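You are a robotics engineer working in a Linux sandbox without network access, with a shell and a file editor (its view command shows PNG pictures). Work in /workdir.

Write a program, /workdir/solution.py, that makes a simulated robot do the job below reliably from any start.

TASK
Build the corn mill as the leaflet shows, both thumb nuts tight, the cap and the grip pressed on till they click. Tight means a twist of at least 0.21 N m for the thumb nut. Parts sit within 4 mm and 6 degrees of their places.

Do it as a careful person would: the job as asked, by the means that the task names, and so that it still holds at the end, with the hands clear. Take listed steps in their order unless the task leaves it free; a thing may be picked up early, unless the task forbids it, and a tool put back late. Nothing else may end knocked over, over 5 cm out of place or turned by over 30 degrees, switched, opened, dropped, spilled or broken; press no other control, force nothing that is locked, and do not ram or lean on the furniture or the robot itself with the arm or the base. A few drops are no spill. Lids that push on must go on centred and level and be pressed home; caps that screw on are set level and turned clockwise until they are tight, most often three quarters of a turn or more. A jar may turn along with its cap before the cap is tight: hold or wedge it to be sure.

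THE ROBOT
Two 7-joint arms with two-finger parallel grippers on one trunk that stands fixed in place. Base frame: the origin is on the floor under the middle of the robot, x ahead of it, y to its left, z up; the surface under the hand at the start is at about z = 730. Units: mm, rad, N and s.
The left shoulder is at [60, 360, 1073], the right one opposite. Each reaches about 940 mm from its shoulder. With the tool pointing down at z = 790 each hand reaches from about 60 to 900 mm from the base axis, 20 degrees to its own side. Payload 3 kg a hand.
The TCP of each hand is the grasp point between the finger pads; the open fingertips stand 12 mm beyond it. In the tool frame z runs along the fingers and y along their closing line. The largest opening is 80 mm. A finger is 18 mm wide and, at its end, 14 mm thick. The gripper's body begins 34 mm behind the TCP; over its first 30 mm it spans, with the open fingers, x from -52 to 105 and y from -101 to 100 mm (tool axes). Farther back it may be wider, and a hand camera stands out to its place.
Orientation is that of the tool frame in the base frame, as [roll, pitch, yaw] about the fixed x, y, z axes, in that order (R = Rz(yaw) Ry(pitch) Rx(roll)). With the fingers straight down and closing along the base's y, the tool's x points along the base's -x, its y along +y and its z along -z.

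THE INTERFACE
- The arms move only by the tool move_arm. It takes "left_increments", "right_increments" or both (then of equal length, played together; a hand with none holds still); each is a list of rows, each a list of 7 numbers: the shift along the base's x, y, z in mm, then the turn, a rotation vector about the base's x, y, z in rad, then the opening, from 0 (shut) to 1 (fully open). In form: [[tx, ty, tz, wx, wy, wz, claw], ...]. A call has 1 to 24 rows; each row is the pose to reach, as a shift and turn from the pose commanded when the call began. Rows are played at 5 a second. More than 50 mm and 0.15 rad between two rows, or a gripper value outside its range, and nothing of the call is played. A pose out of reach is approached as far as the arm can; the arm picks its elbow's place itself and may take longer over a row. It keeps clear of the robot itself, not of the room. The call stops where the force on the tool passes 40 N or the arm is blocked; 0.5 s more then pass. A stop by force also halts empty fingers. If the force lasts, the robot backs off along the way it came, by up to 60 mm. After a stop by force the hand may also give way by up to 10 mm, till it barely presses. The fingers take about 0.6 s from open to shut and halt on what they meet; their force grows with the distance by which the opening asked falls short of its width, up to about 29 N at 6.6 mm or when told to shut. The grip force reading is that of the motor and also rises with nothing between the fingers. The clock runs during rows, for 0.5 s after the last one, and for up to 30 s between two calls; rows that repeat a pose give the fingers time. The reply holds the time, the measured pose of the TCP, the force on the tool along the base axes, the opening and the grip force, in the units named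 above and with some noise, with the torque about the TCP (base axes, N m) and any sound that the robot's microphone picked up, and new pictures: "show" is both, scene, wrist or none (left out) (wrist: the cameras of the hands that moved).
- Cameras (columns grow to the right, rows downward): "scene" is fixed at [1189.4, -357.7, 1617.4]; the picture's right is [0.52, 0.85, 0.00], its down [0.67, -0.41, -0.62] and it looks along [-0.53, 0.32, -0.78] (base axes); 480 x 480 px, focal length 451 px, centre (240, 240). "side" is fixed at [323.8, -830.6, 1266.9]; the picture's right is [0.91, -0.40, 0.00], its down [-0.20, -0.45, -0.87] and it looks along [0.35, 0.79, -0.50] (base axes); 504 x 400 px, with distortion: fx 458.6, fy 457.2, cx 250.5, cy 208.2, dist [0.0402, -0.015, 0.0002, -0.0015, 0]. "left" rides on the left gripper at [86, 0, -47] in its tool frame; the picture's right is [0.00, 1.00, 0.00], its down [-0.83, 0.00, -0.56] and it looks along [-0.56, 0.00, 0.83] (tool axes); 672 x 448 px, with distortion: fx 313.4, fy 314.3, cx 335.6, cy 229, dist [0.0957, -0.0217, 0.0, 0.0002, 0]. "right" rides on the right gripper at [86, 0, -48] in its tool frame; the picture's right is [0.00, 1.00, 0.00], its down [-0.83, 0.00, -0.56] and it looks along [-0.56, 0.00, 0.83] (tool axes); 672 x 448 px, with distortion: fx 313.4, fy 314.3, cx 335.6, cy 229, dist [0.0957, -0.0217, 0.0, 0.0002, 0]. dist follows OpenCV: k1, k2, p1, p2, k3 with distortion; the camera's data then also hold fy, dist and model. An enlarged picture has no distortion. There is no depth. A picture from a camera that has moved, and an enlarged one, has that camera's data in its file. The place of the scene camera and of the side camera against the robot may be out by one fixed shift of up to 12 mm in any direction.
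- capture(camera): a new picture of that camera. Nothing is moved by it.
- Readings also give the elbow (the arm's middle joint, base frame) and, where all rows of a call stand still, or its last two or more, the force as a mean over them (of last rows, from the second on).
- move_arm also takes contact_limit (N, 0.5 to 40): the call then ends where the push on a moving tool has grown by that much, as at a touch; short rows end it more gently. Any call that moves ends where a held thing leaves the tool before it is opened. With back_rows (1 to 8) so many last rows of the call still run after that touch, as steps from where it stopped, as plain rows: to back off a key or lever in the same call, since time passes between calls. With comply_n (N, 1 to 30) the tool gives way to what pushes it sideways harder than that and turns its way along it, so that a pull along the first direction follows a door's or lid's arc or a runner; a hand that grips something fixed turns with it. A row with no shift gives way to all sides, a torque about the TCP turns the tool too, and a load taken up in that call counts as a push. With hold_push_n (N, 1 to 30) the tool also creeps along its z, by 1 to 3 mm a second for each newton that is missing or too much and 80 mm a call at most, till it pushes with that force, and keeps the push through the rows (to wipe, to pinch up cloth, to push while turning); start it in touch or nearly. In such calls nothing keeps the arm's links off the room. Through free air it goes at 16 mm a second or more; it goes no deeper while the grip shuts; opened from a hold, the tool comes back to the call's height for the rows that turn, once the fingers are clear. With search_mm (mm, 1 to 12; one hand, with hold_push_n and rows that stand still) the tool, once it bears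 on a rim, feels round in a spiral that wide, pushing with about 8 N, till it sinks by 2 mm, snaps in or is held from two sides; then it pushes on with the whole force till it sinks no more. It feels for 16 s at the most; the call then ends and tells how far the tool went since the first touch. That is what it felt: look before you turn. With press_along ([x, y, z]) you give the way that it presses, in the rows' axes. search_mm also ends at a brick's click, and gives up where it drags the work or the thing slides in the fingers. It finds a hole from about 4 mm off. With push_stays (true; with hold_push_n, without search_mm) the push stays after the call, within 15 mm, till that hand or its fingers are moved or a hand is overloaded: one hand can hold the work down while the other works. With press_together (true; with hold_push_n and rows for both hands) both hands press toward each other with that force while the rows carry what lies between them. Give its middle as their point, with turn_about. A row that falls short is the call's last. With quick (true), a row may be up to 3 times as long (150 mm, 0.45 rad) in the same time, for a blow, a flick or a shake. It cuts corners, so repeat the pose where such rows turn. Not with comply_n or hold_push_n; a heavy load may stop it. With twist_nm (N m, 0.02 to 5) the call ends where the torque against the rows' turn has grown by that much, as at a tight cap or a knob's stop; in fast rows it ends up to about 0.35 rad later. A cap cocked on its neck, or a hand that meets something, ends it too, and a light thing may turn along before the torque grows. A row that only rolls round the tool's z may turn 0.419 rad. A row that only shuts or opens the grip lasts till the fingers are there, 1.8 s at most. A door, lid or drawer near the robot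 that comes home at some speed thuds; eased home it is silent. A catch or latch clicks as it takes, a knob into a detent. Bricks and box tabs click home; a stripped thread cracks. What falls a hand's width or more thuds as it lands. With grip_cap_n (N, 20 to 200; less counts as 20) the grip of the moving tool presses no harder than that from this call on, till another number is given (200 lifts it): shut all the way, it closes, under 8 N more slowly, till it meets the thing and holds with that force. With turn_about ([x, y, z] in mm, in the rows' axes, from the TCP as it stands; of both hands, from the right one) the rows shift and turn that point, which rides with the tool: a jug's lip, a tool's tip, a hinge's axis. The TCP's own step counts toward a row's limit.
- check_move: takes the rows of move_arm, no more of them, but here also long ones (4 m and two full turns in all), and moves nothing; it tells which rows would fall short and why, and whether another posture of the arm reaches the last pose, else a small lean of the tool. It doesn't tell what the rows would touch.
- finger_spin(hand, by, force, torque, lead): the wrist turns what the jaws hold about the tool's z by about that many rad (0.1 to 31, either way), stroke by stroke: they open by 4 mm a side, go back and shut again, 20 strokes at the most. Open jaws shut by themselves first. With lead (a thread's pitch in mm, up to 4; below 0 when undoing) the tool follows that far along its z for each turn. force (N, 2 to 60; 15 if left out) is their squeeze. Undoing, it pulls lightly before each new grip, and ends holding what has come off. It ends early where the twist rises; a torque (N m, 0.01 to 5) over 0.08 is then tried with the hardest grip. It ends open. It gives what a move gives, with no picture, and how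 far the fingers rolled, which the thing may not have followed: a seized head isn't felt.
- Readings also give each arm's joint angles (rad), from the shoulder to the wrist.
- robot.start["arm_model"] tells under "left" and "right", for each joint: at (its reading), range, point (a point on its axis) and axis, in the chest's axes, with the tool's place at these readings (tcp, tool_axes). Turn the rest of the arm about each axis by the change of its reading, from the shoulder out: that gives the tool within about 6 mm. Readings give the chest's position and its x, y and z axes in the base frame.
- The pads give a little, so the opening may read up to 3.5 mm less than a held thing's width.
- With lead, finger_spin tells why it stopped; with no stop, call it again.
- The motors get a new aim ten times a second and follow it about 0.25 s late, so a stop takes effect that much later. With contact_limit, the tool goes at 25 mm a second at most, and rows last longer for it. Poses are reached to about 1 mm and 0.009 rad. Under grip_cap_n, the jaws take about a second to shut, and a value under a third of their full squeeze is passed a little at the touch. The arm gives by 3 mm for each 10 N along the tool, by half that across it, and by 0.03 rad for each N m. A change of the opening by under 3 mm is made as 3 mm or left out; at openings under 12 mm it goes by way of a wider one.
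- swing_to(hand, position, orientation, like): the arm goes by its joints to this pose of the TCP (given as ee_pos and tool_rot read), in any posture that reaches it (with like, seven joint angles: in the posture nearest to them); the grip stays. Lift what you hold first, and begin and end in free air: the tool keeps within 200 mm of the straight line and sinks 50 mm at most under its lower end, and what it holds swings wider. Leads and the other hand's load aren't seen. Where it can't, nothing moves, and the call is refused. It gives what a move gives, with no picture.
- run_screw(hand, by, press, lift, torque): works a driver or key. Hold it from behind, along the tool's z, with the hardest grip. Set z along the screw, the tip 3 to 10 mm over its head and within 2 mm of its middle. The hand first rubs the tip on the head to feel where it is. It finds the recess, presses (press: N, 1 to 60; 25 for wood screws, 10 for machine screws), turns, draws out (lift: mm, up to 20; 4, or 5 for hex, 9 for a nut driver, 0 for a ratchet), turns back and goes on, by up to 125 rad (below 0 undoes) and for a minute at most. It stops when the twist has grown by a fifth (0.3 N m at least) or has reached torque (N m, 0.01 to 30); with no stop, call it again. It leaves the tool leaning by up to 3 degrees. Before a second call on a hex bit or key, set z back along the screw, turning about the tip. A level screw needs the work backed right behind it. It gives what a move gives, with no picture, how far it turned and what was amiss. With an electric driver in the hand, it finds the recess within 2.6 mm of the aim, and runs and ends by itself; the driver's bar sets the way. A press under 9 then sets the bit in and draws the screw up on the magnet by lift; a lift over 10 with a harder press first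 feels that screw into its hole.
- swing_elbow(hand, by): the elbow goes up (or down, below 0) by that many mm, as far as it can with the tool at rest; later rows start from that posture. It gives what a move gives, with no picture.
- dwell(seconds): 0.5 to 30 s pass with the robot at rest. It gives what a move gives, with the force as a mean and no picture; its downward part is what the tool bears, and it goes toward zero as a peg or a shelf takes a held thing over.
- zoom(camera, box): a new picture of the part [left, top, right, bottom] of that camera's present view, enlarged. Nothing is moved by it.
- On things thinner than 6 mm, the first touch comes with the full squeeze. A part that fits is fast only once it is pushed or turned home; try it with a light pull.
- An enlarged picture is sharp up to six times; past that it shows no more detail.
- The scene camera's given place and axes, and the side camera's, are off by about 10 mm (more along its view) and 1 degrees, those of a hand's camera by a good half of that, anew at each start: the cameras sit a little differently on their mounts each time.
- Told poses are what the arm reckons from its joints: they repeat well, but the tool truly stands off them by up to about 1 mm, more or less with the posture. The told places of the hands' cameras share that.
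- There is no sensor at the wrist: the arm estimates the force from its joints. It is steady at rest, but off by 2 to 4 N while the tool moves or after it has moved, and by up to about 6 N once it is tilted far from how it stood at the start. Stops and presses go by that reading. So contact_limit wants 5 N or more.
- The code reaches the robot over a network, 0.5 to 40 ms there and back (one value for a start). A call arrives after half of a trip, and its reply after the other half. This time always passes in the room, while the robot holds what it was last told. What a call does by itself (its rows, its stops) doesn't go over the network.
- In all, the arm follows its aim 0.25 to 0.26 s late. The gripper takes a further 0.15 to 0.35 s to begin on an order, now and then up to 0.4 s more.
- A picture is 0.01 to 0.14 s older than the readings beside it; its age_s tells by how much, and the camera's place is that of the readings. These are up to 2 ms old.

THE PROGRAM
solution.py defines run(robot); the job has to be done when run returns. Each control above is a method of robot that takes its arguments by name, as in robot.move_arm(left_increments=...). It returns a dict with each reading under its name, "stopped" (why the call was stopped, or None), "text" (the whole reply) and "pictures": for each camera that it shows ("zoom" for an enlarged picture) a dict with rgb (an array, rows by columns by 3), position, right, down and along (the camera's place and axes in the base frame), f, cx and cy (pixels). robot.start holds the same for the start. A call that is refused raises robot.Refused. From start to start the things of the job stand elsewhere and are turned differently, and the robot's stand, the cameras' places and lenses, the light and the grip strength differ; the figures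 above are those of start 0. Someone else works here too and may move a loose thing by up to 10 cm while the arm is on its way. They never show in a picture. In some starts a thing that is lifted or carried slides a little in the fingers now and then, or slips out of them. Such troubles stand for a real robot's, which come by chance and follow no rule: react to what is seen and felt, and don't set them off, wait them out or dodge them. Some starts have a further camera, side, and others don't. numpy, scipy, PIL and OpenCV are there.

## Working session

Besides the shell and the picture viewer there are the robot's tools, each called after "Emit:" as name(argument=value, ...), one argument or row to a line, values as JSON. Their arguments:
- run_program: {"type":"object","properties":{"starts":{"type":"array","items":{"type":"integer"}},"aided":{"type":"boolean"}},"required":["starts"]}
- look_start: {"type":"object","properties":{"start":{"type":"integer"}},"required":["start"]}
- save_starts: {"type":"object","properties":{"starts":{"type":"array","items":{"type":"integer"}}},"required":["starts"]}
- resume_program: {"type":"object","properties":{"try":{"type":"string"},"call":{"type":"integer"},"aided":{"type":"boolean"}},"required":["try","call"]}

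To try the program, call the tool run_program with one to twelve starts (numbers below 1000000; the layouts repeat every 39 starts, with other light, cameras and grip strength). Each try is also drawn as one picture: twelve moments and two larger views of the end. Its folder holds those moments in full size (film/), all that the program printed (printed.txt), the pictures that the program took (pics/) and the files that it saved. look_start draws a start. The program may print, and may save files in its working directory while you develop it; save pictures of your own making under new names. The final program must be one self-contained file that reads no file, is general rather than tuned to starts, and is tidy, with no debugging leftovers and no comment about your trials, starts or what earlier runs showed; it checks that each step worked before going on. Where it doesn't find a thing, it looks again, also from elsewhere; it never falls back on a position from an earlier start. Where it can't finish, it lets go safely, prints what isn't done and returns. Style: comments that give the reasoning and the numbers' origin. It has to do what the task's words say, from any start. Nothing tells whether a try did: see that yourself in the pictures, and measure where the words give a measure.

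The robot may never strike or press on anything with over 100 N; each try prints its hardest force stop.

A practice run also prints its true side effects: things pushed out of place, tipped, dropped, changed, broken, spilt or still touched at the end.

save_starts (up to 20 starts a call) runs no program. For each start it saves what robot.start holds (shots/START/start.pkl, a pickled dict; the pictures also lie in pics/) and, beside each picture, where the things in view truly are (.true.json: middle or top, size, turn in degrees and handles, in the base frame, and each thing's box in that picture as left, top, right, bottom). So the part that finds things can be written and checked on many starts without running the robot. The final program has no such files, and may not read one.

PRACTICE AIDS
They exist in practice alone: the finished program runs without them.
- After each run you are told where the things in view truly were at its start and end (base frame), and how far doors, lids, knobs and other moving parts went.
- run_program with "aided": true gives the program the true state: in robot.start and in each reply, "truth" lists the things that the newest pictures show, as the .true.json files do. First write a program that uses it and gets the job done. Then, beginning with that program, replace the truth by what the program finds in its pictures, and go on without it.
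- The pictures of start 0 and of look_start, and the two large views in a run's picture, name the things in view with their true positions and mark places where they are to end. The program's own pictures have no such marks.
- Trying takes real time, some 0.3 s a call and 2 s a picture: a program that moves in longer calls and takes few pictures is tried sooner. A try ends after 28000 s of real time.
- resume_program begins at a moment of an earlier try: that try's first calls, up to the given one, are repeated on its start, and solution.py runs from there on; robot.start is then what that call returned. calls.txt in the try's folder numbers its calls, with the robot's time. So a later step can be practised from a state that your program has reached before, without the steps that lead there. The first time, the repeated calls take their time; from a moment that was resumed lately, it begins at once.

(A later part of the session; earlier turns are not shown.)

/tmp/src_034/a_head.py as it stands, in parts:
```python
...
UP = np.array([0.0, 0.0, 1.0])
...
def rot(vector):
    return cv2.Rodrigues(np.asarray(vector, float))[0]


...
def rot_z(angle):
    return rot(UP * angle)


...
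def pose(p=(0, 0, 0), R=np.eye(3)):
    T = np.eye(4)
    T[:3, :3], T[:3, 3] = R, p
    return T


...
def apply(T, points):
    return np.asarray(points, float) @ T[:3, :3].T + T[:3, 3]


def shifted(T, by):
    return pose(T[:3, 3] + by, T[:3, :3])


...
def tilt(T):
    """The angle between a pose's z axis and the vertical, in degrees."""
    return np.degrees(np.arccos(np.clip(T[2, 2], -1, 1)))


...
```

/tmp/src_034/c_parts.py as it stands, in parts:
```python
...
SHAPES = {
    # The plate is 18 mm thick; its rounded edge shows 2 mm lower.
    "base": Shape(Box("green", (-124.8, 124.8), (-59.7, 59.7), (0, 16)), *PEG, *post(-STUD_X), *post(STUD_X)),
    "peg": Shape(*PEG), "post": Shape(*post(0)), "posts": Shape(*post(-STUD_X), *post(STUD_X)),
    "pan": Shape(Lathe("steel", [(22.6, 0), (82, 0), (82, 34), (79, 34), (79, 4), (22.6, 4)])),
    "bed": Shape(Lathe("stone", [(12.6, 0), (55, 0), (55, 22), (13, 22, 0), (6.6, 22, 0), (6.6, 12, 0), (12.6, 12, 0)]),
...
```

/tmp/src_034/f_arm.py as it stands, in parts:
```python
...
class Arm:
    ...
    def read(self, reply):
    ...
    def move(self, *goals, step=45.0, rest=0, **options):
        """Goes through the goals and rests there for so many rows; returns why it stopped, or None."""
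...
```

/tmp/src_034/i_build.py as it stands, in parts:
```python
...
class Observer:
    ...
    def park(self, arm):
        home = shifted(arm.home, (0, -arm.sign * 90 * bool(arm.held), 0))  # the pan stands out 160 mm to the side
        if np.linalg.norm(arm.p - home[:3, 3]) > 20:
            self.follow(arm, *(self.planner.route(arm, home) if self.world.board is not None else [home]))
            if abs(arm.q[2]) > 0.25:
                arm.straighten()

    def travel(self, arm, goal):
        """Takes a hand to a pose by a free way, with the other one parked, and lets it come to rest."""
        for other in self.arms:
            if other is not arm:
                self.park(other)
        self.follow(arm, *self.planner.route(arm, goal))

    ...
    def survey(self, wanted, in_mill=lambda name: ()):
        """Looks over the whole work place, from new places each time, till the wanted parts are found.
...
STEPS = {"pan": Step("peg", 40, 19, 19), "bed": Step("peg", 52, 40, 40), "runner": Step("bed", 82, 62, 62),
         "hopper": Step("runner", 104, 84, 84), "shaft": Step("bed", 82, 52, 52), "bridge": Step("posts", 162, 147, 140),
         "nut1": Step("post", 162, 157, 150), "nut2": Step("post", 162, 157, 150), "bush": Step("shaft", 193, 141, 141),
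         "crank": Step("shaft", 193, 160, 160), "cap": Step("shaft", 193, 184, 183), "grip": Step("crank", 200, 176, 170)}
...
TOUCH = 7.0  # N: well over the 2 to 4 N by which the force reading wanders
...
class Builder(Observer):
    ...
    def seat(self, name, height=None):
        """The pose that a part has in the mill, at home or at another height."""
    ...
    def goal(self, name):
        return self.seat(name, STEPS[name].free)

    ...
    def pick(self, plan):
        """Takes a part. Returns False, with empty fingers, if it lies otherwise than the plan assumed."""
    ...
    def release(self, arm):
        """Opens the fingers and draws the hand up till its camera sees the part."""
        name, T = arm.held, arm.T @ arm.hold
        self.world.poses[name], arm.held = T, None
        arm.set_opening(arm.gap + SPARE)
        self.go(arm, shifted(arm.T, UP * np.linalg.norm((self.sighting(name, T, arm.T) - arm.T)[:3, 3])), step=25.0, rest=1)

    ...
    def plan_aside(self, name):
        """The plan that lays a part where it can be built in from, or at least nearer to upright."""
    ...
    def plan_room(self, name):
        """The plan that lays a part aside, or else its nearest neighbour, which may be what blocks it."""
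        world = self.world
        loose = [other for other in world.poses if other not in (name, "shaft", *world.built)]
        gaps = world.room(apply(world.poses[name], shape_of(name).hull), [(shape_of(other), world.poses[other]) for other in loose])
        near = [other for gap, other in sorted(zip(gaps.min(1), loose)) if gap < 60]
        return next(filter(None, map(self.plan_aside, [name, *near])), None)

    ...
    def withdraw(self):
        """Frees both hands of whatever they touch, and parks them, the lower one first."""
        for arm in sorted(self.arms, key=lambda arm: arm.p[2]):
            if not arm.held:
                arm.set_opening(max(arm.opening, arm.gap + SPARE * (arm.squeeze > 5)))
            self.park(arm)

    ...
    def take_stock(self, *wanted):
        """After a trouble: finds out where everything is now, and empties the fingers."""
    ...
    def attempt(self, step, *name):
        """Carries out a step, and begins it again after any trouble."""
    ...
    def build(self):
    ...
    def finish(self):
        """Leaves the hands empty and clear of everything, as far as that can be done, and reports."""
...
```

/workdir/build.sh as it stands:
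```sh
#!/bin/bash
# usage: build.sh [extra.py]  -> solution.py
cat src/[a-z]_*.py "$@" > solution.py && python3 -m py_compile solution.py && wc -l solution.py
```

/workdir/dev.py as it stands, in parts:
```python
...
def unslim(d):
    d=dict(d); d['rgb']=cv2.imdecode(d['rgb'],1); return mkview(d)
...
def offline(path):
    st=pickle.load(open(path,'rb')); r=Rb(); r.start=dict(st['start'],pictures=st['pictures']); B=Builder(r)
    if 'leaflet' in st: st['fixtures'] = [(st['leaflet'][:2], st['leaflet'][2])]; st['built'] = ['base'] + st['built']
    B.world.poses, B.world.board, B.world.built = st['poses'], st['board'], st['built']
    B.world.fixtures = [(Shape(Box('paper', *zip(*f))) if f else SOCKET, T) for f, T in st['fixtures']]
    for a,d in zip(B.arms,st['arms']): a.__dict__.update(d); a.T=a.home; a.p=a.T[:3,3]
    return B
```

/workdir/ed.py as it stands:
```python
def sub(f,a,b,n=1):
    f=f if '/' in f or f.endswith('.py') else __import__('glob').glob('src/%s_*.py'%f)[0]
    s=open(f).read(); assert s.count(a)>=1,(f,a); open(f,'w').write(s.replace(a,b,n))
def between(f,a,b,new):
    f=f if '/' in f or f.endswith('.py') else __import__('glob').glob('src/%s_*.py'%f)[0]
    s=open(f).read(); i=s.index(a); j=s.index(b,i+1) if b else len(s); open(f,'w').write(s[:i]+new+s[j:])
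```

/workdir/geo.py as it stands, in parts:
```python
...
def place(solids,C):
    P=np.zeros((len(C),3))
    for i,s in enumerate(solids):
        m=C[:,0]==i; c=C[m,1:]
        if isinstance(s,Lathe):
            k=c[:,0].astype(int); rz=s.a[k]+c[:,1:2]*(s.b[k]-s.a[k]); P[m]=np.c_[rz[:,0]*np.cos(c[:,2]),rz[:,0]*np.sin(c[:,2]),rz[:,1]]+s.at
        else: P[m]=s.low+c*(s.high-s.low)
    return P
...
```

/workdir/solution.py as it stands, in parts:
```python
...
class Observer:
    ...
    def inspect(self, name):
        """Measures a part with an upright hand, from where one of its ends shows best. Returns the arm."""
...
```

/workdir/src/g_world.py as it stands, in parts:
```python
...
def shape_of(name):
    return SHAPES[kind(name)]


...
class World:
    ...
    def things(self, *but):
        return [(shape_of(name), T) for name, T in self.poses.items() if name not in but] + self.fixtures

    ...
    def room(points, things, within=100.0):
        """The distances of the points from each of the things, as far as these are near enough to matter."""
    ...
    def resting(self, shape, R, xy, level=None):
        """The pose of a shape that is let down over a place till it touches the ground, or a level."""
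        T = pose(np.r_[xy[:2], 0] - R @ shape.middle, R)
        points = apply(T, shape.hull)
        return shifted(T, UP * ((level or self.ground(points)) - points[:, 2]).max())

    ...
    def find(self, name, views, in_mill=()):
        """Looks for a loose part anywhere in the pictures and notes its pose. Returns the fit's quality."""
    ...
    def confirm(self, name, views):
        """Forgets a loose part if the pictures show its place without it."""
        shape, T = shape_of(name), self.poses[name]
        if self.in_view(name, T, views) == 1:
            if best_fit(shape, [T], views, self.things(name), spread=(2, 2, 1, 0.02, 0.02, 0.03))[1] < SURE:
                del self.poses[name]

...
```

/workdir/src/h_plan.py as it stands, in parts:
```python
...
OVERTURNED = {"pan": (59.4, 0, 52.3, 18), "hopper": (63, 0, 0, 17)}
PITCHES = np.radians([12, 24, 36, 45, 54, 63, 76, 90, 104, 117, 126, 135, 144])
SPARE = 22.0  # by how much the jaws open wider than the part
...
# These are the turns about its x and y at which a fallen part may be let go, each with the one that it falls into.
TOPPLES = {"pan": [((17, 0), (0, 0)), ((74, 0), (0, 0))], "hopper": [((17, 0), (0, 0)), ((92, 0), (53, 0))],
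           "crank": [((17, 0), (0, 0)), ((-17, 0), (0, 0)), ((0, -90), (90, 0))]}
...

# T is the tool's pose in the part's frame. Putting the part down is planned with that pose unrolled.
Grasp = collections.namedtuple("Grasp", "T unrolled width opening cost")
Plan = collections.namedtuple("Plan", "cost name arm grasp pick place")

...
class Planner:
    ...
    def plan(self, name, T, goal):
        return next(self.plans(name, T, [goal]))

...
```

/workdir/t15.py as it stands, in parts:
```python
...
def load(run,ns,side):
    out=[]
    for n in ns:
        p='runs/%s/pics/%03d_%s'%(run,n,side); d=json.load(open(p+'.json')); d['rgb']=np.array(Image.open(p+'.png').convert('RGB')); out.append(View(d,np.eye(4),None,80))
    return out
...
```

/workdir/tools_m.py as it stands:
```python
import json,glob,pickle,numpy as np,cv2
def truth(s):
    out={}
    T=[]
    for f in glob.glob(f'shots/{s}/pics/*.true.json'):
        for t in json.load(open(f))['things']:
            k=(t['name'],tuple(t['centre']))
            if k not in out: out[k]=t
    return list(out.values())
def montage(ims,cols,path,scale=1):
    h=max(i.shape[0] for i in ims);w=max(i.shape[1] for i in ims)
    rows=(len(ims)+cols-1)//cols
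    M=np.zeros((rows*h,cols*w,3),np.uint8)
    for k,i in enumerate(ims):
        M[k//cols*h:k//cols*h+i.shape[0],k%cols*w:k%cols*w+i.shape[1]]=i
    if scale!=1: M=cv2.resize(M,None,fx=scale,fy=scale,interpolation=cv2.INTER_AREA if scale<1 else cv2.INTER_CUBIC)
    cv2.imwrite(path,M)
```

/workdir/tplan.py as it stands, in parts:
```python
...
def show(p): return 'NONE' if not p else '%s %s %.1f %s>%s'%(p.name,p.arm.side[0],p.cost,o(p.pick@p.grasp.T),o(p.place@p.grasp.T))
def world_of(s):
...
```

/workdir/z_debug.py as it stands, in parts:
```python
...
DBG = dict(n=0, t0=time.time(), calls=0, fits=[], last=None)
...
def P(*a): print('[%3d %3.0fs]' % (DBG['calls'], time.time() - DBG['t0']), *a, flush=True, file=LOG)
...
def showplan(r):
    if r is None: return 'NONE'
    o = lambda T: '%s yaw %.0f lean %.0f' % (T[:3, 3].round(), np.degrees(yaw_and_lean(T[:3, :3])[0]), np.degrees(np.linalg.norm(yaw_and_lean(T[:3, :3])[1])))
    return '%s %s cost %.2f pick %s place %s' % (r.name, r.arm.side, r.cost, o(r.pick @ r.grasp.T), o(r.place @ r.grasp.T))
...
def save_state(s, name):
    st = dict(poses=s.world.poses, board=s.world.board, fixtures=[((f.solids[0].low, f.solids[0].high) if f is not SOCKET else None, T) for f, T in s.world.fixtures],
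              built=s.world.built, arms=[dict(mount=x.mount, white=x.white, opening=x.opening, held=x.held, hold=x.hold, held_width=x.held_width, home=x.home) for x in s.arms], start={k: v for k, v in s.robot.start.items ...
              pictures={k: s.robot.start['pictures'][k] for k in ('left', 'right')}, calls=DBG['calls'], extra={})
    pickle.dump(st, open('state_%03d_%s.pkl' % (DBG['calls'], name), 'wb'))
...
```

```bash
cd /workdir && cat > t49.py <<'E'
from tplan import *
rng=np.random.default_rng(int(sys.argv[1]))
FALL={'hopper':[(180,0),(53,0)],'pan':[(180,0)],'nut1':[(180,0),(90,0),(54,0)],'bush':[(180,0),(55,0)],'cap':[(180,0)],'grip':[(180,0)],'shaft':[(90,0)],'crank':[(90,0),(180,15)]}
for n in sys.argv[2:]:
  for tip in FALL[n]:
   for rep in range(3):
    s=int(rng.integers(39)); B=world_of(s); W=B.world; t0=time.time(); out=[]
    for m in itertools.takewhile(n.__ne__,STEPS): W.poses[m]=B.seat(m); W.built.append(m)
    sh=shape_of(n)
    for _ in range(200):
        R=rot_z(rng.uniform(0,7))@rot((0,-np.radians(tip[1]),0))@rot((np.radians(tip[0]),0,0))
        T=W.resting(sh,R,apply(W.board,(rng.uniform(-200,160),rng.uniform(-380,380),0)))
        if W.room(apply(T,sh.hull),W.things(n)).min()>10: break
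    W.poses[n]=T; out.append('(%d,%d)'%tuple(apply(T,sh.middle)[:2]))
    for k in range(4):
        p=B.planner.plan(n,W.poses[n],B.goal(n))
        if p: out.append('IN '+show(p)); break
        spots=list(B.planner.spots(n)); p2=B.plan_room(n); out.append('t%.0f aside %s t%s'%(tilt(W.poses[n]),show(p2),p2 and int(tilt(p2.place))))
        if not p2: break
        if p2.name==n: W.poses[n]=min(spots,key=lambda e:np.abs(e[0]-p2.place)[:3,2:].sum())[1]
        else: W.poses[p2.name]=p2.place
    print(n,tip,s,'%.0fs'%(time.time()-t0),' | '.join(out),flush=True)
E
export OMP_NUM_THREADS=1 OPENBLAS_NUM_THREADS=1; (timeout 500 python3 t49.py 1 hopper pan crank > /tmp/a.txt 2>&1 & timeout 500 python3 t49.py 2 shaft nut1 bush cap grip > /tmp/b.txt 2>&1; wait); cat /tmp/a.txt /tmp/b.txt
```

```text
hopper (180, 0) 18 3s (471,365) | t180 aside hopper l 3.1 (470,367,791 y-39 l36)>(421,292,797 y37 l53) t92 | IN hopper l 1.0 (424,271,836 y-60 l53)>(662,25,882 y-90 l0)
hopper (180, 0) 19 4s (572,274) | t180 aside hopper l 3.3 (571,276,791 y-70 l36)>(422,192,798 y45 l52) t92 | IN hopper l 1.0 (401,194,836 y-30 l53)>(662,25,882 y-90 l0)
hopper (180, 0) 10 5s (429,217) | t180 aside hopper l 3.1 (428,219,791 y-50 l36)>(429,225,798 y-0 l52) t92 | IN hopper l 1.6 (378,163,791 y180 l29)>(567,77,884 y30 l24)
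hopper (53, 0) 15 0s (588,194) | IN hopper l 1.0 (541,167,825 y-24 l53)>(596,-55,882 y-60 l0)
hopper (53, 0) 4 0s (564,165) | IN hopper l 1.1 (555,182,848 y67 l53)>(681,28,882 y-30 l0)
hopper (53, 0) 11 1s (527,432) | IN hopper l 1.7 (553,385,828 y-3 l34)>(617,22,884 y-30 l24)
pan (180, 0) 16 3s (546,226) | t180 aside pan l 6.4 (500,200,779 y-52 l45)>(480,176,828 y-4 l63) t74 | IN pan l 0.4 (415,156,764 y-30 l0)>(581,-64,783 y-60 l0)
pan (180, 0) 20 4s (575,304) | t180 aside bed l 0.3 (720,245,778 y-15 l0)>(405,125,778 y-30 l0) t0 | t180 aside NONE tNone
pan (180, 0) 12 5s (559,346) | t180 aside bed l 0.3 (720,345,778 y15 l0)>(405,175,778 y-30 l0) t0 | t180 aside NONE tNone
crank (90, 0) 24 4s (780,201) | t90 aside NONE tNone
crank (90, 0) 3 1s (701,-214) | t90 aside crank r 5.5 (696,-178,766 y-155 l27)>(370,-231,766 y-90 l46) t17 | IN crank r 1.0 (434,-225,745 y-0 l0)>(600,-25,917 y0 l0)
crank (90, 0) 23 4s (816,55) | t90 aside NONE tNone
crank (180, 15) 20 10s (640,-329) | t165 aside crank r 3.5 (609,-348,759 y32 l21)>(401,-275,810 y-0 l54) t90 | t90 aside NONE tNone
crank (180, 15) 30 5s (762,-287) | t165 aside NONE tNone
crank (180, 15) 26 10s (678,-145) | t165 aside crank r 6.1 (701,-116,765 y16 l27)>(403,-170,813 y-159 l65) t90 | t90 aside NONE tNone
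shaft (90, 0) 32 2s (713,-335) | t90 aside shaft r 2.6 (760,-308,755 y30 l0)>(367,-285,754 y135 l15) t90 | IN shaft r 3.9 (360,-280,752 y135 l54)>(597,-27,927 y45 l36)
shaft (90, 0) 10 2s (682,-212) | t90 aside shaft r 2.8 (633,-184,758 y-29 l14)>(349,-224,758 y-0 l14) t90 | IN shaft l 4.1 (344,-224,750 y180 l45)>(598,27,924 y-45 l45)
shaft (90, 0) 34 2s (747,380) | t90 aside shaft l 1.9 (757,433,755 y-100 l0)>(450,325,755 y-0 l0) t90 | IN shaft r 4.4 (445,325,751 y180 l36)>(697,22,924 y45 l54)
nut1 (180, 0) 2 3s (560,-212) | t180 aside nut1 l 4.6 (553,-215,763 y-161 l45)>(415,-225,757 y180 l28) t107 | IN nut1 l 5.0 (394,-225,747 y180 l36)>(598,135,917 y-60 l54)
nut1 (180, 0) 12 5s (740,334) | t180 aside nut1 l 4.7 (737,341,763 y115 l45)>(415,325,757 y180 l28) t107 | IN nut1 r 3.9 (394,325,747 y180 l45)>(597,233,917 y-15 l45)
nut1 (180, 0) 13 3s (752,-47) | t180 aside NONE tNone
nut1 (90, 0) 22 1s (507,-251) | IN nut1 r 3.3 (515,-259,759 y-47 l45)>(647,83,917 y-15 l45)
nut1 (90, 0) 27 0s (714,240) | IN nut1 l 3.4 (713,230,760 y-95 l27)>(649,86,916 y-75 l63)
nut1 (90, 0) 23 0s (627,323) | IN nut1 l 3.2 (625,313,760 y-104 l27)>(649,136,916 y-75 l63)
nut1 (54, 0) 25 2s (718,-26) | IN nut1 l 5.8 (714,-22,766 y164 l16)>(596,88,917 y-60 l63)
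nut1 (54, 0) 3 2s (608,-240) | IN nut1 r 3.6 (612,-235,764 y-143 l12)>(597,85,917 y135 l54)
nut1 (54, 0) 27 2s (483,128) | IN nut1 l 2.7 (487,122,752 y-40 l14)>(648,85,917 y-60 l45)
bush (180, 0) 22 6s (770,-112) | t180 aside bush r 5.6 (772,-119,763 y-75 l45)>(464,-125,758 y180 l28) t107 | IN bush r 4.5 (440,-125,748 y180 l36)>(647,-27,906 y45 l54)
bush (180, 0) 17 5s (683,177) | t180 aside bush l 4.5 (688,182,763 y46 l45)>(464,175,758 y180 l28) t107 | IN bush r 5.1 (440,175,748 y180 l45)>(648,-27,907 y45 l45)
bush (180, 0) 30 5s (481,-267) | t180 aside bush r 5.6 (477,-272,764 y49 l36)>(405,-262,751 y90 l54) t90 | IN bush r 4.1 (405,-289,748 y-90 l45)>(598,-27,907 y45 l45)
bush (55, 0) 15 2s (510,-389) | IN bush r 2.7 (500,-384,766 y152 l19)>(648,-27,907 y60 l36)
bush (55, 0) 33 2s (601,307) | IN bush l 3.2 (590,310,766 y-32 l22)>(581,-17,907 y-78 l36)
bush (55, 0) 32 3s (767,-232) | IN bush r 3.6 (763,-223,766 y113 l10)>(598,-27,907 y45 l45)
cap (180, 0) 4 3s (485,-179) | t180 aside cap r 4.0 (477,-177,751 y163 l45)>(455,-184,754 y90 l28) t107 | IN cap r 3.8 (455,-165,745 y90 l36)>(652,-27,944 y135 l54)
cap (180, 0) 26 4s (702,-345) | t180 aside cap r 3.7 (705,-341,760 y57 l45)>(405,-282,751 y90 l28) t107 | IN cap r 3.7 (405,-265,745 y90 l36)>(602,22,944 y135 l54)
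cap (180, 0) 1 4s (767,-321) | t180 aside cap r 3.9 (764,-324,760 y-131 l45)>(455,-332,751 y90 l28) t107 | IN cap r 3.7 (455,-316,745 y90 l27)>(620,-36,943 y47 l63)
grip (180, 0) 11 2s (823,33) | t180 aside NONE tNone
grip (180, 0) 9 3s (422,-242) | t180 aside grip r 4.1 (418,-240,748 y150 l45)>(405,-221,751 y90 l28) t107 | IN grip r 3.6 (405,-212,745 y90 l27)>(534,21,951 y60 l63)
grip (180, 0) 12 2s (578,-25) | t180 aside NONE tNone
```

```bash
cd /workdir && cat > t50.py <<'E'
from tplan import *
B=world_of(20); W=B.world; n='crank'; sh=shape_of(n)
for m in itertools.takewhile(n.__ne__,STEPS): W.poses[m]=B.seat(m); W.built.append(m)
for m in ('cap','grip'): W.poses.pop(m)
xy=eval(sys.argv[1])
for side in (90,-90):
  for h in range(0,360,45):
    W.poses[n]=W.resting(sh,rot_z(np.radians(h))@rot((np.radians(side),0,0)),np.array(xy)); t0=time.time()
    p=B.plan_aside(n); print(xy,side,h,'pin to',W.poses[n][:2,2].round(1),show(p),p and int(tilt(p.place)),'%.0fs'%(time.time()-t0),flush=True)
E
export OMP_NUM_THREADS=1 OPENBLAS_NUM_THREADS=1; (timeout 500 python3 t50.py 420,-250 > /tmp/a.txt 2>&1 & timeout 500 python3 t50.py 680,-280 > /tmp/b.txt 2>&1; wait); cat /tmp/a.txt /tmp/b.txt
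```

```text
(420, -250) 90 0 pin to [ 0. -1.] crank r 4.9 (454,-260,760 y90 l27)>(424,-196,766 y135 l46) 17 1s
(420, -250) 90 45 pin to [ 0.7 -0.7] crank l 5.5 (449,-230,757 y135 l14)>(340,-206,763 y-135 l59) 17 1s
(420, -250) 90 90 pin to [ 1. -0.] crank r 4.1 (425,-215,748 y180 l14)>(347,-300,759 y-45 l59) 17 1s
(420, -250) 90 135 pin to [0.7 0.7] crank r 4.1 (401,-219,748 y45 l36)>(370,-275,762 y90 l37) 17 1s
(420, -250) 90 180 pin to [0. 1.] crank l 4.8 (385,-239,761 y-90 l36)>(399,-190,760 y180 l54) 0 1s
(420, -250) 90 225 pin to [-0.7  0.7] crank l 4.6 (388,-267,762 y-45 l36)>(399,-190,760 y180 l54) 0 1s
(420, -250) 90 270 pin to [-1.  0.] crank l 4.0 (411,-284,747 y180 l45)>(405,-259,762 y180 l28) 17 1s
(420, -250) 90 315 pin to [-0.7 -0.7] crank r 4.3 (438,-280,756 y45 l27)>(348,-251,763 y-45 l46) 17 1s
(420, -250) -90 0 pin to [0. 1.] crank r 4.8 (454,-237,759 y90 l36)>(425,-302,767 y45 l37) 17 2s
(420, -250) -90 45 pin to [-0.7  0.7] crank l 4.4 (438,-219,756 y-45 l27)>(348,-248,763 y45 l46) 17 2s
(420, -250) -90 90 pin to [-1.  0.] crank l 3.4 (411,-215,747 y180 l45)>(370,-274,762 y-90 l28) 17 2s
(420, -250) -90 135 pin to [-0.7 -0.7] crank l 2.5 (389,-231,759 y-135 l45)>(370,-274,762 y-90 l28) 17 2s
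(420, -250) -90 180 pin to [-0. -1.] crank r 2.8 (385,-257,759 y90 l27)>(370,-223,761 y90 l46) 17 2s
(420, -250) -90 225 pin to [ 0.7 -0.7] crank r 3.9 (399,-278,749 y135 l14)>(370,-222,759 y90 l59) 17 2s
(420, -250) -90 270 pin to [ 1. -0.] crank r 4.1 (425,-284,748 y180 l14)>(335,-222,759 y90 l59) 17 2s
(420, -250) -90 315 pin to [0.7 0.7] crank l 5.4 (449,-269,757 y-135 l14)>(340,-293,763 y135 l59) 17 2s
(680, -280) 90 0 pin to [ 0. -1.] crank r 3.7 (714,-287,760 y90 l27)>(370,-276,761 y-90 l46) 17 1s
(680, -280) 90 45 pin to [ 0.7 -0.7] crank r 3.7 (709,-260,760 y135 l27)>(370,-276,761 y-90 l46) 17 1s
(680, -280) 90 90 pin to [ 1. -0.] crank r 3.5 (687,-245,760 y180 l27)>(370,-276,761 y-90 l46) 17 1s
(680, -280) 90 135 pin to [0.7 0.7] crank r 4.1 (661,-249,759 y45 l36)>(370,-275,762 y90 l37) 17 1s
(680, -280) 90 180 pin to [0. 1.] crank r 4.3 (645,-271,759 y90 l36)>(370,-275,762 y90 l37) 17 1s
(680, -280) 90 225 pin to [-0.7  0.7] crank r 4.1 (649,-298,759 y135 l36)>(370,-275,762 y90 l37) 17 1s
(680, -280) 90 270 pin to [-1.  0.] crank r 3.5 (672,-314,760 y-0 l27)>(370,-226,761 y-90 l46) 17 1s
(680, -280) 90 315 pin to [-0.7 -0.7] crank r 3.5 (699,-309,760 y45 l27)>(370,-226,761 y-90 l46) 17 1s
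(680, -280) -90 0 pin to [0. 1.] crank r 5.4 (714,-271,759 y90 l45)>(405,-240,762 y180 l28) 17 2s
(680, -280) -90 45 pin to [-0.7  0.7] crank r 3.8 (700,-251,760 y-45 l14)>(370,-272,759 y90 l59) 17 2s
(680, -280) -90 90 pin to [-1.  0.] crank r 3.8 (674,-245,760 y-0 l14)>(370,-272,759 y90 l59) 17 2s
(680, -280) -90 135 pin to [-0.7 -0.7] crank r 3.5 (650,-260,760 y45 l27)>(370,-273,761 y90 l46) 17 2s
(680, -280) -90 180 pin to [-0. -1.] crank r 3.6 (645,-287,760 y90 l27)>(370,-273,761 y90 l46) 17 2s
(680, -280) -90 225 pin to [ 0.7 -0.7] crank r 3.7 (660,-309,760 y135 l27)>(370,-273,761 y90 l46) 17 2s
(680, -280) -90 270 pin to [ 1. -0.] crank r 3.5 (687,-314,760 y180 l27)>(370,-273,761 y90 l46) 17 2s
(680, -280) -90 315 pin to [0.7 0.7] crank r 4.2 (710,-298,759 y45 l36)>(346,-250,762 y-135 l37) 17 2s
```

```bash
cd /workdir && python3 - <<'E'
from ed import *
between('h','TOPPLES = {','\n\n# T is the tool','''# The last ones only get it out of a tight place.
TOPPLES = {"pan": [((17, 0), (0, 0)), ((74, 0), (0, 0)), ((180, 0), (180, 0))],
           "hopper": [((17, 0), (0, 0)), ((92, 0), (53, 0)), ((180, 0), (180, 0))],
           "crank": [((17, 0), (0, 0)), ((-17, 0), (0, 0)), ((90, 0), (90, 0)), ((-90, 0), (-90, 0)), ((0, -90), (90, 0))]}
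TOPPLE = [((17, 0), (0, 0)), ((90, 0), (90, 0)), ((107, 0), (90, 0)), ((180, 0), (180, 0))]  # for the other parts''')
sub('h',"117, 126, 135, 144])","117, 126, 135, 144, 162, 180])")
E
cat > x_mess.py <<'E'
# ---- practice: lay some parts wrongly first, then build ----
def mess_plan(B, name, tip):
    global STEEPEST, pinches
    W, sh, T = B.world, shape_of(name), B.world.poses[name]
    keep, _p = STEEPEST, pinches
    STEEPEST = 1.75
    pinches = lambda n, X, aside: _p(n, pose(R=rot((.3, 0, 0))), True)
    try:
        for xy in [apply(T, sh.middle)] + [apply(W.board, (x, y * np.sign(T[1, 3] - W.board[1, 3]), 0)) for x, y in ((-100, 250), (-100, 350), (0, 300), (100, 300), (-220, 250))]:
            for lift in (2, 15, 30, 50):
                goals = [shifted(W.resting(sh, rot_z(t * np.pi / 4) @ rot(np.radians([*tip, 0])), xy), lift * UP) for t in range(8)]
                goals = [G for G in goals if W.room(apply(G, sh.hull), W.things(name)).min() > 15]
                plans = [p for p in B.planner.plans(name, T, goals) if p]
                if plans: return min(plans, key=lambda p: p.cost)
    finally:
        STEEPEST, pinches = keep, _p
def mess(B, name, tip):
    for _ in range(3):
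        plan = mess_plan(B, name, tip); P('MESS', name, tip, showplan(plan))
        if plan is None: return
        if B.pick(plan): break
    arm = plan.arm; tool = plan.place @ plan.grasp.T
    B.travel(arm, shifted(tool, 20 * UP)); arm.move(tool, contact_limit=TOUCH)
    B.release(arm); B.park(arm)
MESS = {5: [('hopper', (125, 0)), ('bush', (150, 0))], 7: [('shaft', (90, 0)), ('cap', (160, 0))], 15: [('nut1', (150, 0)), ('crank', (90, 0))],
        17: [('pan', (120, 0)), ('nut2', (60, 0))], 20: [('hopper', (53, 0)), ('shaft', (90, 0)), ('bush', (60, 0))], 23: [('crank', (0, 150)), ('cap', (90, 0)), ('nut2', (150, 0))]}
def main(robot):
    DBG['limit'] = 3000
    s = KEYS[round(robot.start['left_ee_pos'][0], 1)]
    B = Builder(robot); B.attempt(B.prepare)
    for name, tip in MESS[s]:
        try: mess(B, name, tip)
        except Trouble as e:
            P('mess failed', e); B.withdraw(); B.take_stock(name)
    for name, _ in MESS[s]: B.world.poses.pop(name, None)
    P('==== MESSED'); B.last_plan = None; save_state(B, 'messed')
    B.survey([n for n, _ in MESS[s]])
    for t in DBG['last'].get('truth', []): P('truth', t['name'], t.get('centre'), t.get('tilt'))
    B.prepare = lambda: None
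    B.build(); B.finish()
E
python3 - <<'E'
import pickle
K={round(pickle.load(open(f'shots/{s}/start.pkl','rb'))['left_ee_pos'][0],1):s for s in (5,7,15,17,20,23)}
open('x_mess.py','a').write('KEYS = %r\n'%K); print(K)
E
cat > t51.py <<'E'
from tplan import *
exec(open('x_mess.py').read())
for s in map(int,sys.argv[1:]):
    B=world_of(s)
    for n,tip in MESS[s]:
        t0=time.time(); p=mess_plan(B,n,tip); print(s,n,tip,show(p),p and p.place[:3,3].round(),'%.0fs'%(time.time()-t0),flush=True)
E
export OMP_NUM_THREADS=1 OPENBLAS_NUM_THREADS=1; (timeout 500 python3 t51.py 5 7 15 > /tmp/a.txt 2>&1 & timeout 500 python3 t51.py 17 20 23 > /tmp/b.txt 2>&1; wait); cat /tmp/a.txt /tmp/b.txt
```

```text
{510.4: 5, 675.9: 7, 570.6: 15, 633.9: 17, 539.4: 20, 476.6: 23}
5 hopper (125, 0) NONE None 0s
5 bush (150, 0) NONE None 0s
7 shaft (90, 0) shaft l 2.0 (642,357,870 y-45 l63)>(581,360,801 y-0 l27) [710. 360. 798.] 2s
7 cap (160, 0) NONE None 0s
15 nut1 (150, 0) NONE None 1s
15 crank (90, 0) NONE None 1s
17 pan (120, 0) NONE None 0s
17 nut2 (60, 0) nut2 r 2.6 (530,-147,760 y133 l45)>(537,-144,765 y-135 l15) [ 527. -155.  754.] 2s
20 hopper (53, 0) hopper r 1.9 (433,-136,798 y28 l0)>(466,-171,850 y30 l53) [ 449. -177.  769.] 1s
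20 shaft (90, 0) shaft l 2.1 (593,408,870 y-30 l63)>(531,410,801 y4 l31) [660. 410. 798.] 2s
20 bush (60, 0) bush r 1.9 (410,346,753 y-167 l45)>(401,347,755 y-0 l15) [421. 347. 741.] 2s
23 crank (0, 150) NONE None 0s
23 cap (90, 0) cap r 3.4 (794,-139,760 y-105 l45)>(795,-146,806 y90 l45) [ 795. -128.  804.] 3s
23 nut2 (150, 0) NONE None 0s
```

```bash
cd /workdir && cat > t52.py <<'E'
from dev import *
import time
B=offline('runs/034_start42/state_129_stock_hopper.pkl'); W=B.world
sv=pickle.load(open('runs/034_start42/survey.pkl','rb')); print([(c,s) for c,s,_ in sv])
views=[unslim(d) for c,s,vs in sv[2:4] for d in vs]
W.poses.pop('hopper',None); W.confirm('nut2',views); t=time.time()
q=W.find('hopper',views); T=W.poses['hopper']; print(q,apply(T,SHAPES['hopper'].middle),tilt(T),time.time()-t)
print(B.planner.plan('hopper',T,B.goal('hopper')))
from tplan import show
p=B.plan_room('hopper'); print(show(p), p and tilt(p.place),time.time()-t)
E
OMP_NUM_THREADS=1 python3 t52.py
```

```text
[(15, 'left'), (29, 'right'), (142, 'left'), (156, 'right'), (177, 'left'), (191, 'right'), (212, 'left'), (226, 'right'), (247, 'left'), (262, 'right'), (283, 'left'), (297, 'right'), (318, 'left'), (332, 'right'), (353, 'left'), (368, 'right')]
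0.6913107487135378 [ 763.03 -195.97  766.33] 179.9896882006691 26.140475273132324
None
hopper r 3.4 (760,-196,790 y3 l36)>(421,-257,797 y37 l53) 92.0 30.4973361492157
```

```bash
cd /workdir && sed -i "s/^exec(open('x_mess.py').read())/import dev; exec(open('x_mess.py').read(),dev.__dict__); MESS,mess_plan=dev.MESS,dev.mess_plan/" t51.py; export OMP_NUM_THREADS=1 OPENBLAS_NUM_THREADS=1; (timeout 500 python3 t51.py 5 7 15 > /tmp/a.txt 2>&1 & timeout 500 python3 t51.py 17 20 23 > /tmp/b.txt 2>&1; wait); cat /tmp/a.txt /tmp/b.txt
```

```text
5 hopper (125, 0) hopper r 3.9 (479,-221,801 y60 l45)>(604,-235,806 y-43 l81) [ 521. -236.  825.] 4s
5 bush (150, 0) NONE None 2s
7 shaft (90, 0) shaft l 1.7 (638,356,866 y-120 l90)>(585,360,802 y-0 l0) [710. 360. 798.] 2s
7 cap (160, 0) NONE None 1s
15 nut1 (150, 0) NONE None 4s
15 crank (90, 0) crank r 4.0 (522,-232,770 y116 l24)>(522,-234,773 y135 l66) [ 588. -209.  772.] 1s
17 pan (120, 0) pan l 4.1 (434,182,766 y-63 l24)>(429,199,838 y-97 l97) [506. 232. 832.] 3s
17 nut2 (60, 0) nut2 r 2.6 (530,-147,760 y133 l45)>(537,-144,765 y-135 l15) [ 527. -155.  754.] 2s
20 hopper (53, 0) hopper r 1.3 (503,-238,801 y43 l45)>(488,-253,806 y-0 l8) [ 443. -191.  769.] 7s
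20 shaft (90, 0) shaft l 1.6 (592,407,866 y-45 l90)>(535,410,802 y-0 l0) [660. 410. 798.] 2s
20 bush (60, 0) bush r 1.9 (410,346,753 y-167 l45)>(401,347,755 y-0 l15) [421. 347. 741.] 2s
23 crank (0, 150) NONE None 2s
23 cap (90, 0) cap r 4.0 (794,-138,760 y75 l24)>(795,-146,785 y-90 l66) [ 795. -128.  784.] 6s
23 nut2 (150, 0) NONE None 1s
```

```bash
cd /workdir && python3 - <<'E'
from ed import *
between('x_mess.py','MESS = {','def main',"""MESS = {5: [('hopper', (125, 0)), ('bush', (60, 0)), ('bush', (128, 0))], 7: [('shaft', (90, 0)), ('cap', (72, 0)), ('cap', (155, 0))],
        15: [('nut1', (60, 0)), ('nut1', (128, 0)), ('crank', (90, 0))], 17: [('pan', (120, 0)), ('nut2', (60, 0))],
        20: [('hopper', (53, 0)), ('shaft', (90, 0)), ('bush', (60, 0))], 23: [('crank', (-90, 0)), ('cap', (72, 0)), ('nut2', (60, 0)), ('nut2', (128, 0))]}
""")
sub('x_mess.py',"    B.release(arm); B.park(arm)","    B.release(arm); B.inspect(name)")
sub('x_mess.py',"pinches = lambda n, X, aside: _p(n, pose(R=rot((.3, 0, 0))), True)","pinches = lambda n, X, aside: _p(n, pose(R=rot((.3, 0, 0))), True)")
E
./build.sh z_debug.py x_mess.py; python3 -c "import ast;ast.parse(open('/workdir/solution.py').read())"
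```

```text
2244 solution.py
```

Emit:
run_program(
  starts=[5,7,15,17,20,23],
  aided=true,
)

```text
start 5: the simulator could not run this start; take another

start 7: the program ran to its end; ended at 878 s after 477 calls; force stops 0; side effects: none; picture: runs/035_start7/film.png
truly, at the start (base frame, mm): mill base middle [650.0, -25.0, 823.0], turned -90.0 degrees; masa pan middle [565.0, 226.0, 759.0], turned -110.0 degrees; bed stone middle [770.0, 195.0, 763.0], turned -90.0 degrees; runner stone middle [838.0, 332.0, 763.0], turned -99.0 degrees; corn hopper middle [518.0, -267.0, 767.0], turned 163.0 degrees; feed shaft middle [640.0, 360.0, 812.0], turned -90.0 degrees; mill bridge middle [785.0, -25.0, 755.0], turned -90.0 degrees; red nylon bush middle [472.0, 393.0, 739.0], turned 52.0 degrees; mill crank middle [686.0, -370.0, 762.0], turned -164.0 degrees; thumb nut middle [691.0, -184.0, 750.0], turned -163.0 degrees; thumb nut middle [515.0, -133.0, 750.0], turned 127.0 degrees; black shaft cap middle [814.0, -217.0, 751.0], turned -149.0 degrees; wooden grip middle [602.0, -424.0, 763.0], turned -41.0 degrees; cream prep board middle [670.0, -25.0, 749.0], turned -90.0 degrees; mill leaflet middle [990.0, 14.0, 863.0], turned -100.0 degrees
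truly, at the end (base frame, mm): mill base middle [650.0, -25.0, 823.0], turned -90.0 degrees; masa pan middle [651.0, -25.0, 778.0], turned -154.0 degrees; bed stone middle [650.0, -26.0, 803.0], turned -139.0 degrees; runner stone middle [650.0, -25.0, 825.0], turned -141.0 degrees; corn hopper middle [650.0, -25.0, 851.0], turned -149.0 degrees; feed shaft middle [640.0, 357.0, 779.0], turned 86.0 degrees; mill bridge middle [385.0, -25.0, 735.0], turned -90.0 degrees; red nylon bush middle [472.0, 393.0, 739.0], turned 52.0 degrees; mill crank middle [686.0, -370.0, 762.0], turned -164.0 degrees; thumb nut middle [691.0, -184.0, 750.0], turned -163.0 degrees; thumb nut middle [515.0, -133.0, 750.0], turned 127.0 degrees; black shaft cap middle [806.0, -226.0, 751.0], turned 36.0 degrees; wooden grip middle [602.0, -424.0, 763.0], turned -41.0 degrees; kitchen scale middle [850.0, -720.0, 909.0], turned -86.0 degrees
141 the shaft is not where it was
236 there is no way to take the shaft
269 there is no way to take the shaft
302 there is no way to take the shaft
336 there is no way to take the shaft
370 there is no way to take the shaft
403 there is no way to take the shaft
437 there is no way to take the shaft
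471 there is no way to take the shaft
Not built in: shaft, bridge, nut1, nut2, bush, crank, cap, grip
given up after 8 tries: there is no way to take the shaft

start 15: the simulator could not run this start; take another

start 17: the program ran to its end; ended at 1194 s after 613 calls; force stops 0; side effects: mill grip is still touched; picture: runs/035_start17/film.png
truly, at the start (base frame, mm): mill base middle [650.0, -25.0, 823.0], turned -90.0 degrees; masa pan middle [506.0, 217.0, 759.0], turned 177.0 degrees; bed stone middle [770.0, 195.0, 763.0], turned -90.0 degrees; runner stone middle [747.0, 340.0, 763.0], turned -116.0 degrees; corn hopper middle [504.0, -266.0, 767.0], turned -176.0 degrees; feed shaft middle [640.0, 360.0, 812.0], turned -90.0 degrees; mill bridge middle [785.0, -25.0, 755.0], turned -90.0 degrees; red nylon bush middle [502.0, 370.0, 751.0], turned -50.0 degrees; mill crank middle [799.0, -395.0, 762.0], turned -114.0 degrees; thumb nut middle [735.0, -190.0, 750.0], turned -92.0 degrees; thumb nut middle [532.0, -150.0, 750.0], turned 58.0 degrees; black shaft cap middle [809.0, -231.0, 751.0], turned -68.0 degrees; wooden grip middle [826.0, -295.0, 763.0], turned 20.0 degrees; cream prep board middle [670.0, -25.0, 749.0], turned -90.0 degrees
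truly, at the end (base frame, mm): mill base middle [650.0, -25.0, 823.0], turned -90.0 degrees; masa pan middle [650.0, -25.0, 778.0], turned 18.0 degrees; bed stone middle [651.0, -25.0, 803.0], turned -98.0 degrees; runner stone middle [651.0, -25.0, 825.0], turned 164.0 degrees; corn hopper middle [652.0, -25.0, 851.0], turned -127.0 degrees; feed shaft middle [649.0, -25.0, 865.0], turned -125.0 degrees; mill bridge middle [650.0, -25.0, 887.0], turned -90.0 degrees; red nylon bush middle [649.0, -25.0, 893.0], turned -171.0 degrees; mill crank middle [617.0, -24.0, 920.0], turned -92.0 degrees; thumb nut middle [650.0, -133.0, 900.0], turned -18.0 degrees; thumb nut middle [650.0, 83.0, 900.0], turned 59.0 degrees; black shaft cap middle [647.0, -25.0, 934.0], turned -22.0 degrees; wooden grip middle [583.0, -23.0, 931.0], turned 43.0 degrees; cream prep board middle [670.0, -25.0, 749.0], turned -90.0 degrees; mill leaflet middle [954.0, -128.0, 863.0], turned -90.0 degrees
truly, parts that move: dial turns from 0 (shut) to 355 (open) degrees: 0 at the start, 0 to 0 on the way, 0 at the end; kitchen scale tare button slides from 0 (shut) to 2 (open) mm: -0 at the start, -0 to -0 on the way, -0 at the end
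161 the fingers closed to 2.8 mm on the pan
205 the fingers closed to 3.9 mm on the pan
240 the pan is not where it was
455 the bush is not found
510 the fingers closed to 0.0 mm on the crank
TIME LIMIT

start 20: the simulator could not run this start; take another

start 23: the program ran to its end; ended at 933 s after 476 calls; force stops 0; side effects: none; picture: runs/035_start23/film.png
truly, at the start (base frame, mm): mill base middle [650.0, 25.0, 823.0], turned -90.0 degrees; masa pan middle [526.0, 278.0, 759.0], turned 9.0 degrees; bed stone middle [709.0, 242.0, 763.0], turned 156.0 degrees; runner stone middle [813.0, 445.0, 763.0], turned -112.0 degrees; corn hopper middle [598.0, -266.0, 767.0], turned 72.0 degrees; feed shaft middle [640.0, 410.0, 812.0], turned -90.0 degrees; mill bridge middle [785.0, 25.0, 755.0], turned -90.0 degrees; red nylon bush middle [555.0, 410.0, 751.0], turned -90.0 degrees; mill crank middle [532.0, -27.0, 762.0], turned -98.0 degrees; thumb nut middle [632.0, -137.0, 750.0], turned 28.0 degrees; thumb nut middle [825.0, -300.0, 750.0], turned -31.0 degrees; black shaft cap middle [795.0, -137.0, 751.0], turned 0.0 degrees; wooden grip middle [715.0, -318.0, 763.0], turned -115.0 degrees; cream prep board middle [670.0, 25.0, 749.0], turned -90.0 degrees
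truly, at the end (base frame, mm): mill base middle [650.0, 25.0, 823.0], turned -90.0 degrees; masa pan middle [651.0, 24.0, 778.0], turned -5.0 degrees; bed stone middle [651.0, 25.0, 803.0], turned 109.0 degrees; runner stone middle [651.0, 25.0, 825.0], turned 157.0 degrees; corn hopper middle [651.0, 26.0, 851.0], turned 114.0 degrees; feed shaft middle [651.0, 24.0, 865.0], turned -128.0 degrees; mill bridge middle [650.0, 25.0, 887.0], turned -90.0 degrees; red nylon bush middle [651.0, 24.0, 892.0], turned 173.0 degrees; mill crank middle [620.0, 25.0, 921.0], turned -90.0 degrees; thumb nut middle [650.0, 133.0, 900.0], turned -20.0 degrees; thumb nut middle [650.0, -83.0, 900.0], turned -30.0 degrees; black shaft cap middle [650.0, 25.0, 934.0], turned 92.0 degrees; wooden grip middle [585.0, 25.0, 933.0], turned -91.0 degrees; kitchen timer middle [590.0, -660.0, 917.0], turned -100.0 degrees; kitchen scale tare button middle [768.0, -731.0, 919.0], slid to -0.0 (shut 0.0, open 2.0); kitchen scale middle [850.0, -670.0, 909.0], turned -86.0 degrees
truly, parts that move: kitchen scale tare button slides from 0 (shut) to 2 (open) mm: -0 at the start, -0 to -0 on the way, -0 at the end
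All parts are built in.
```

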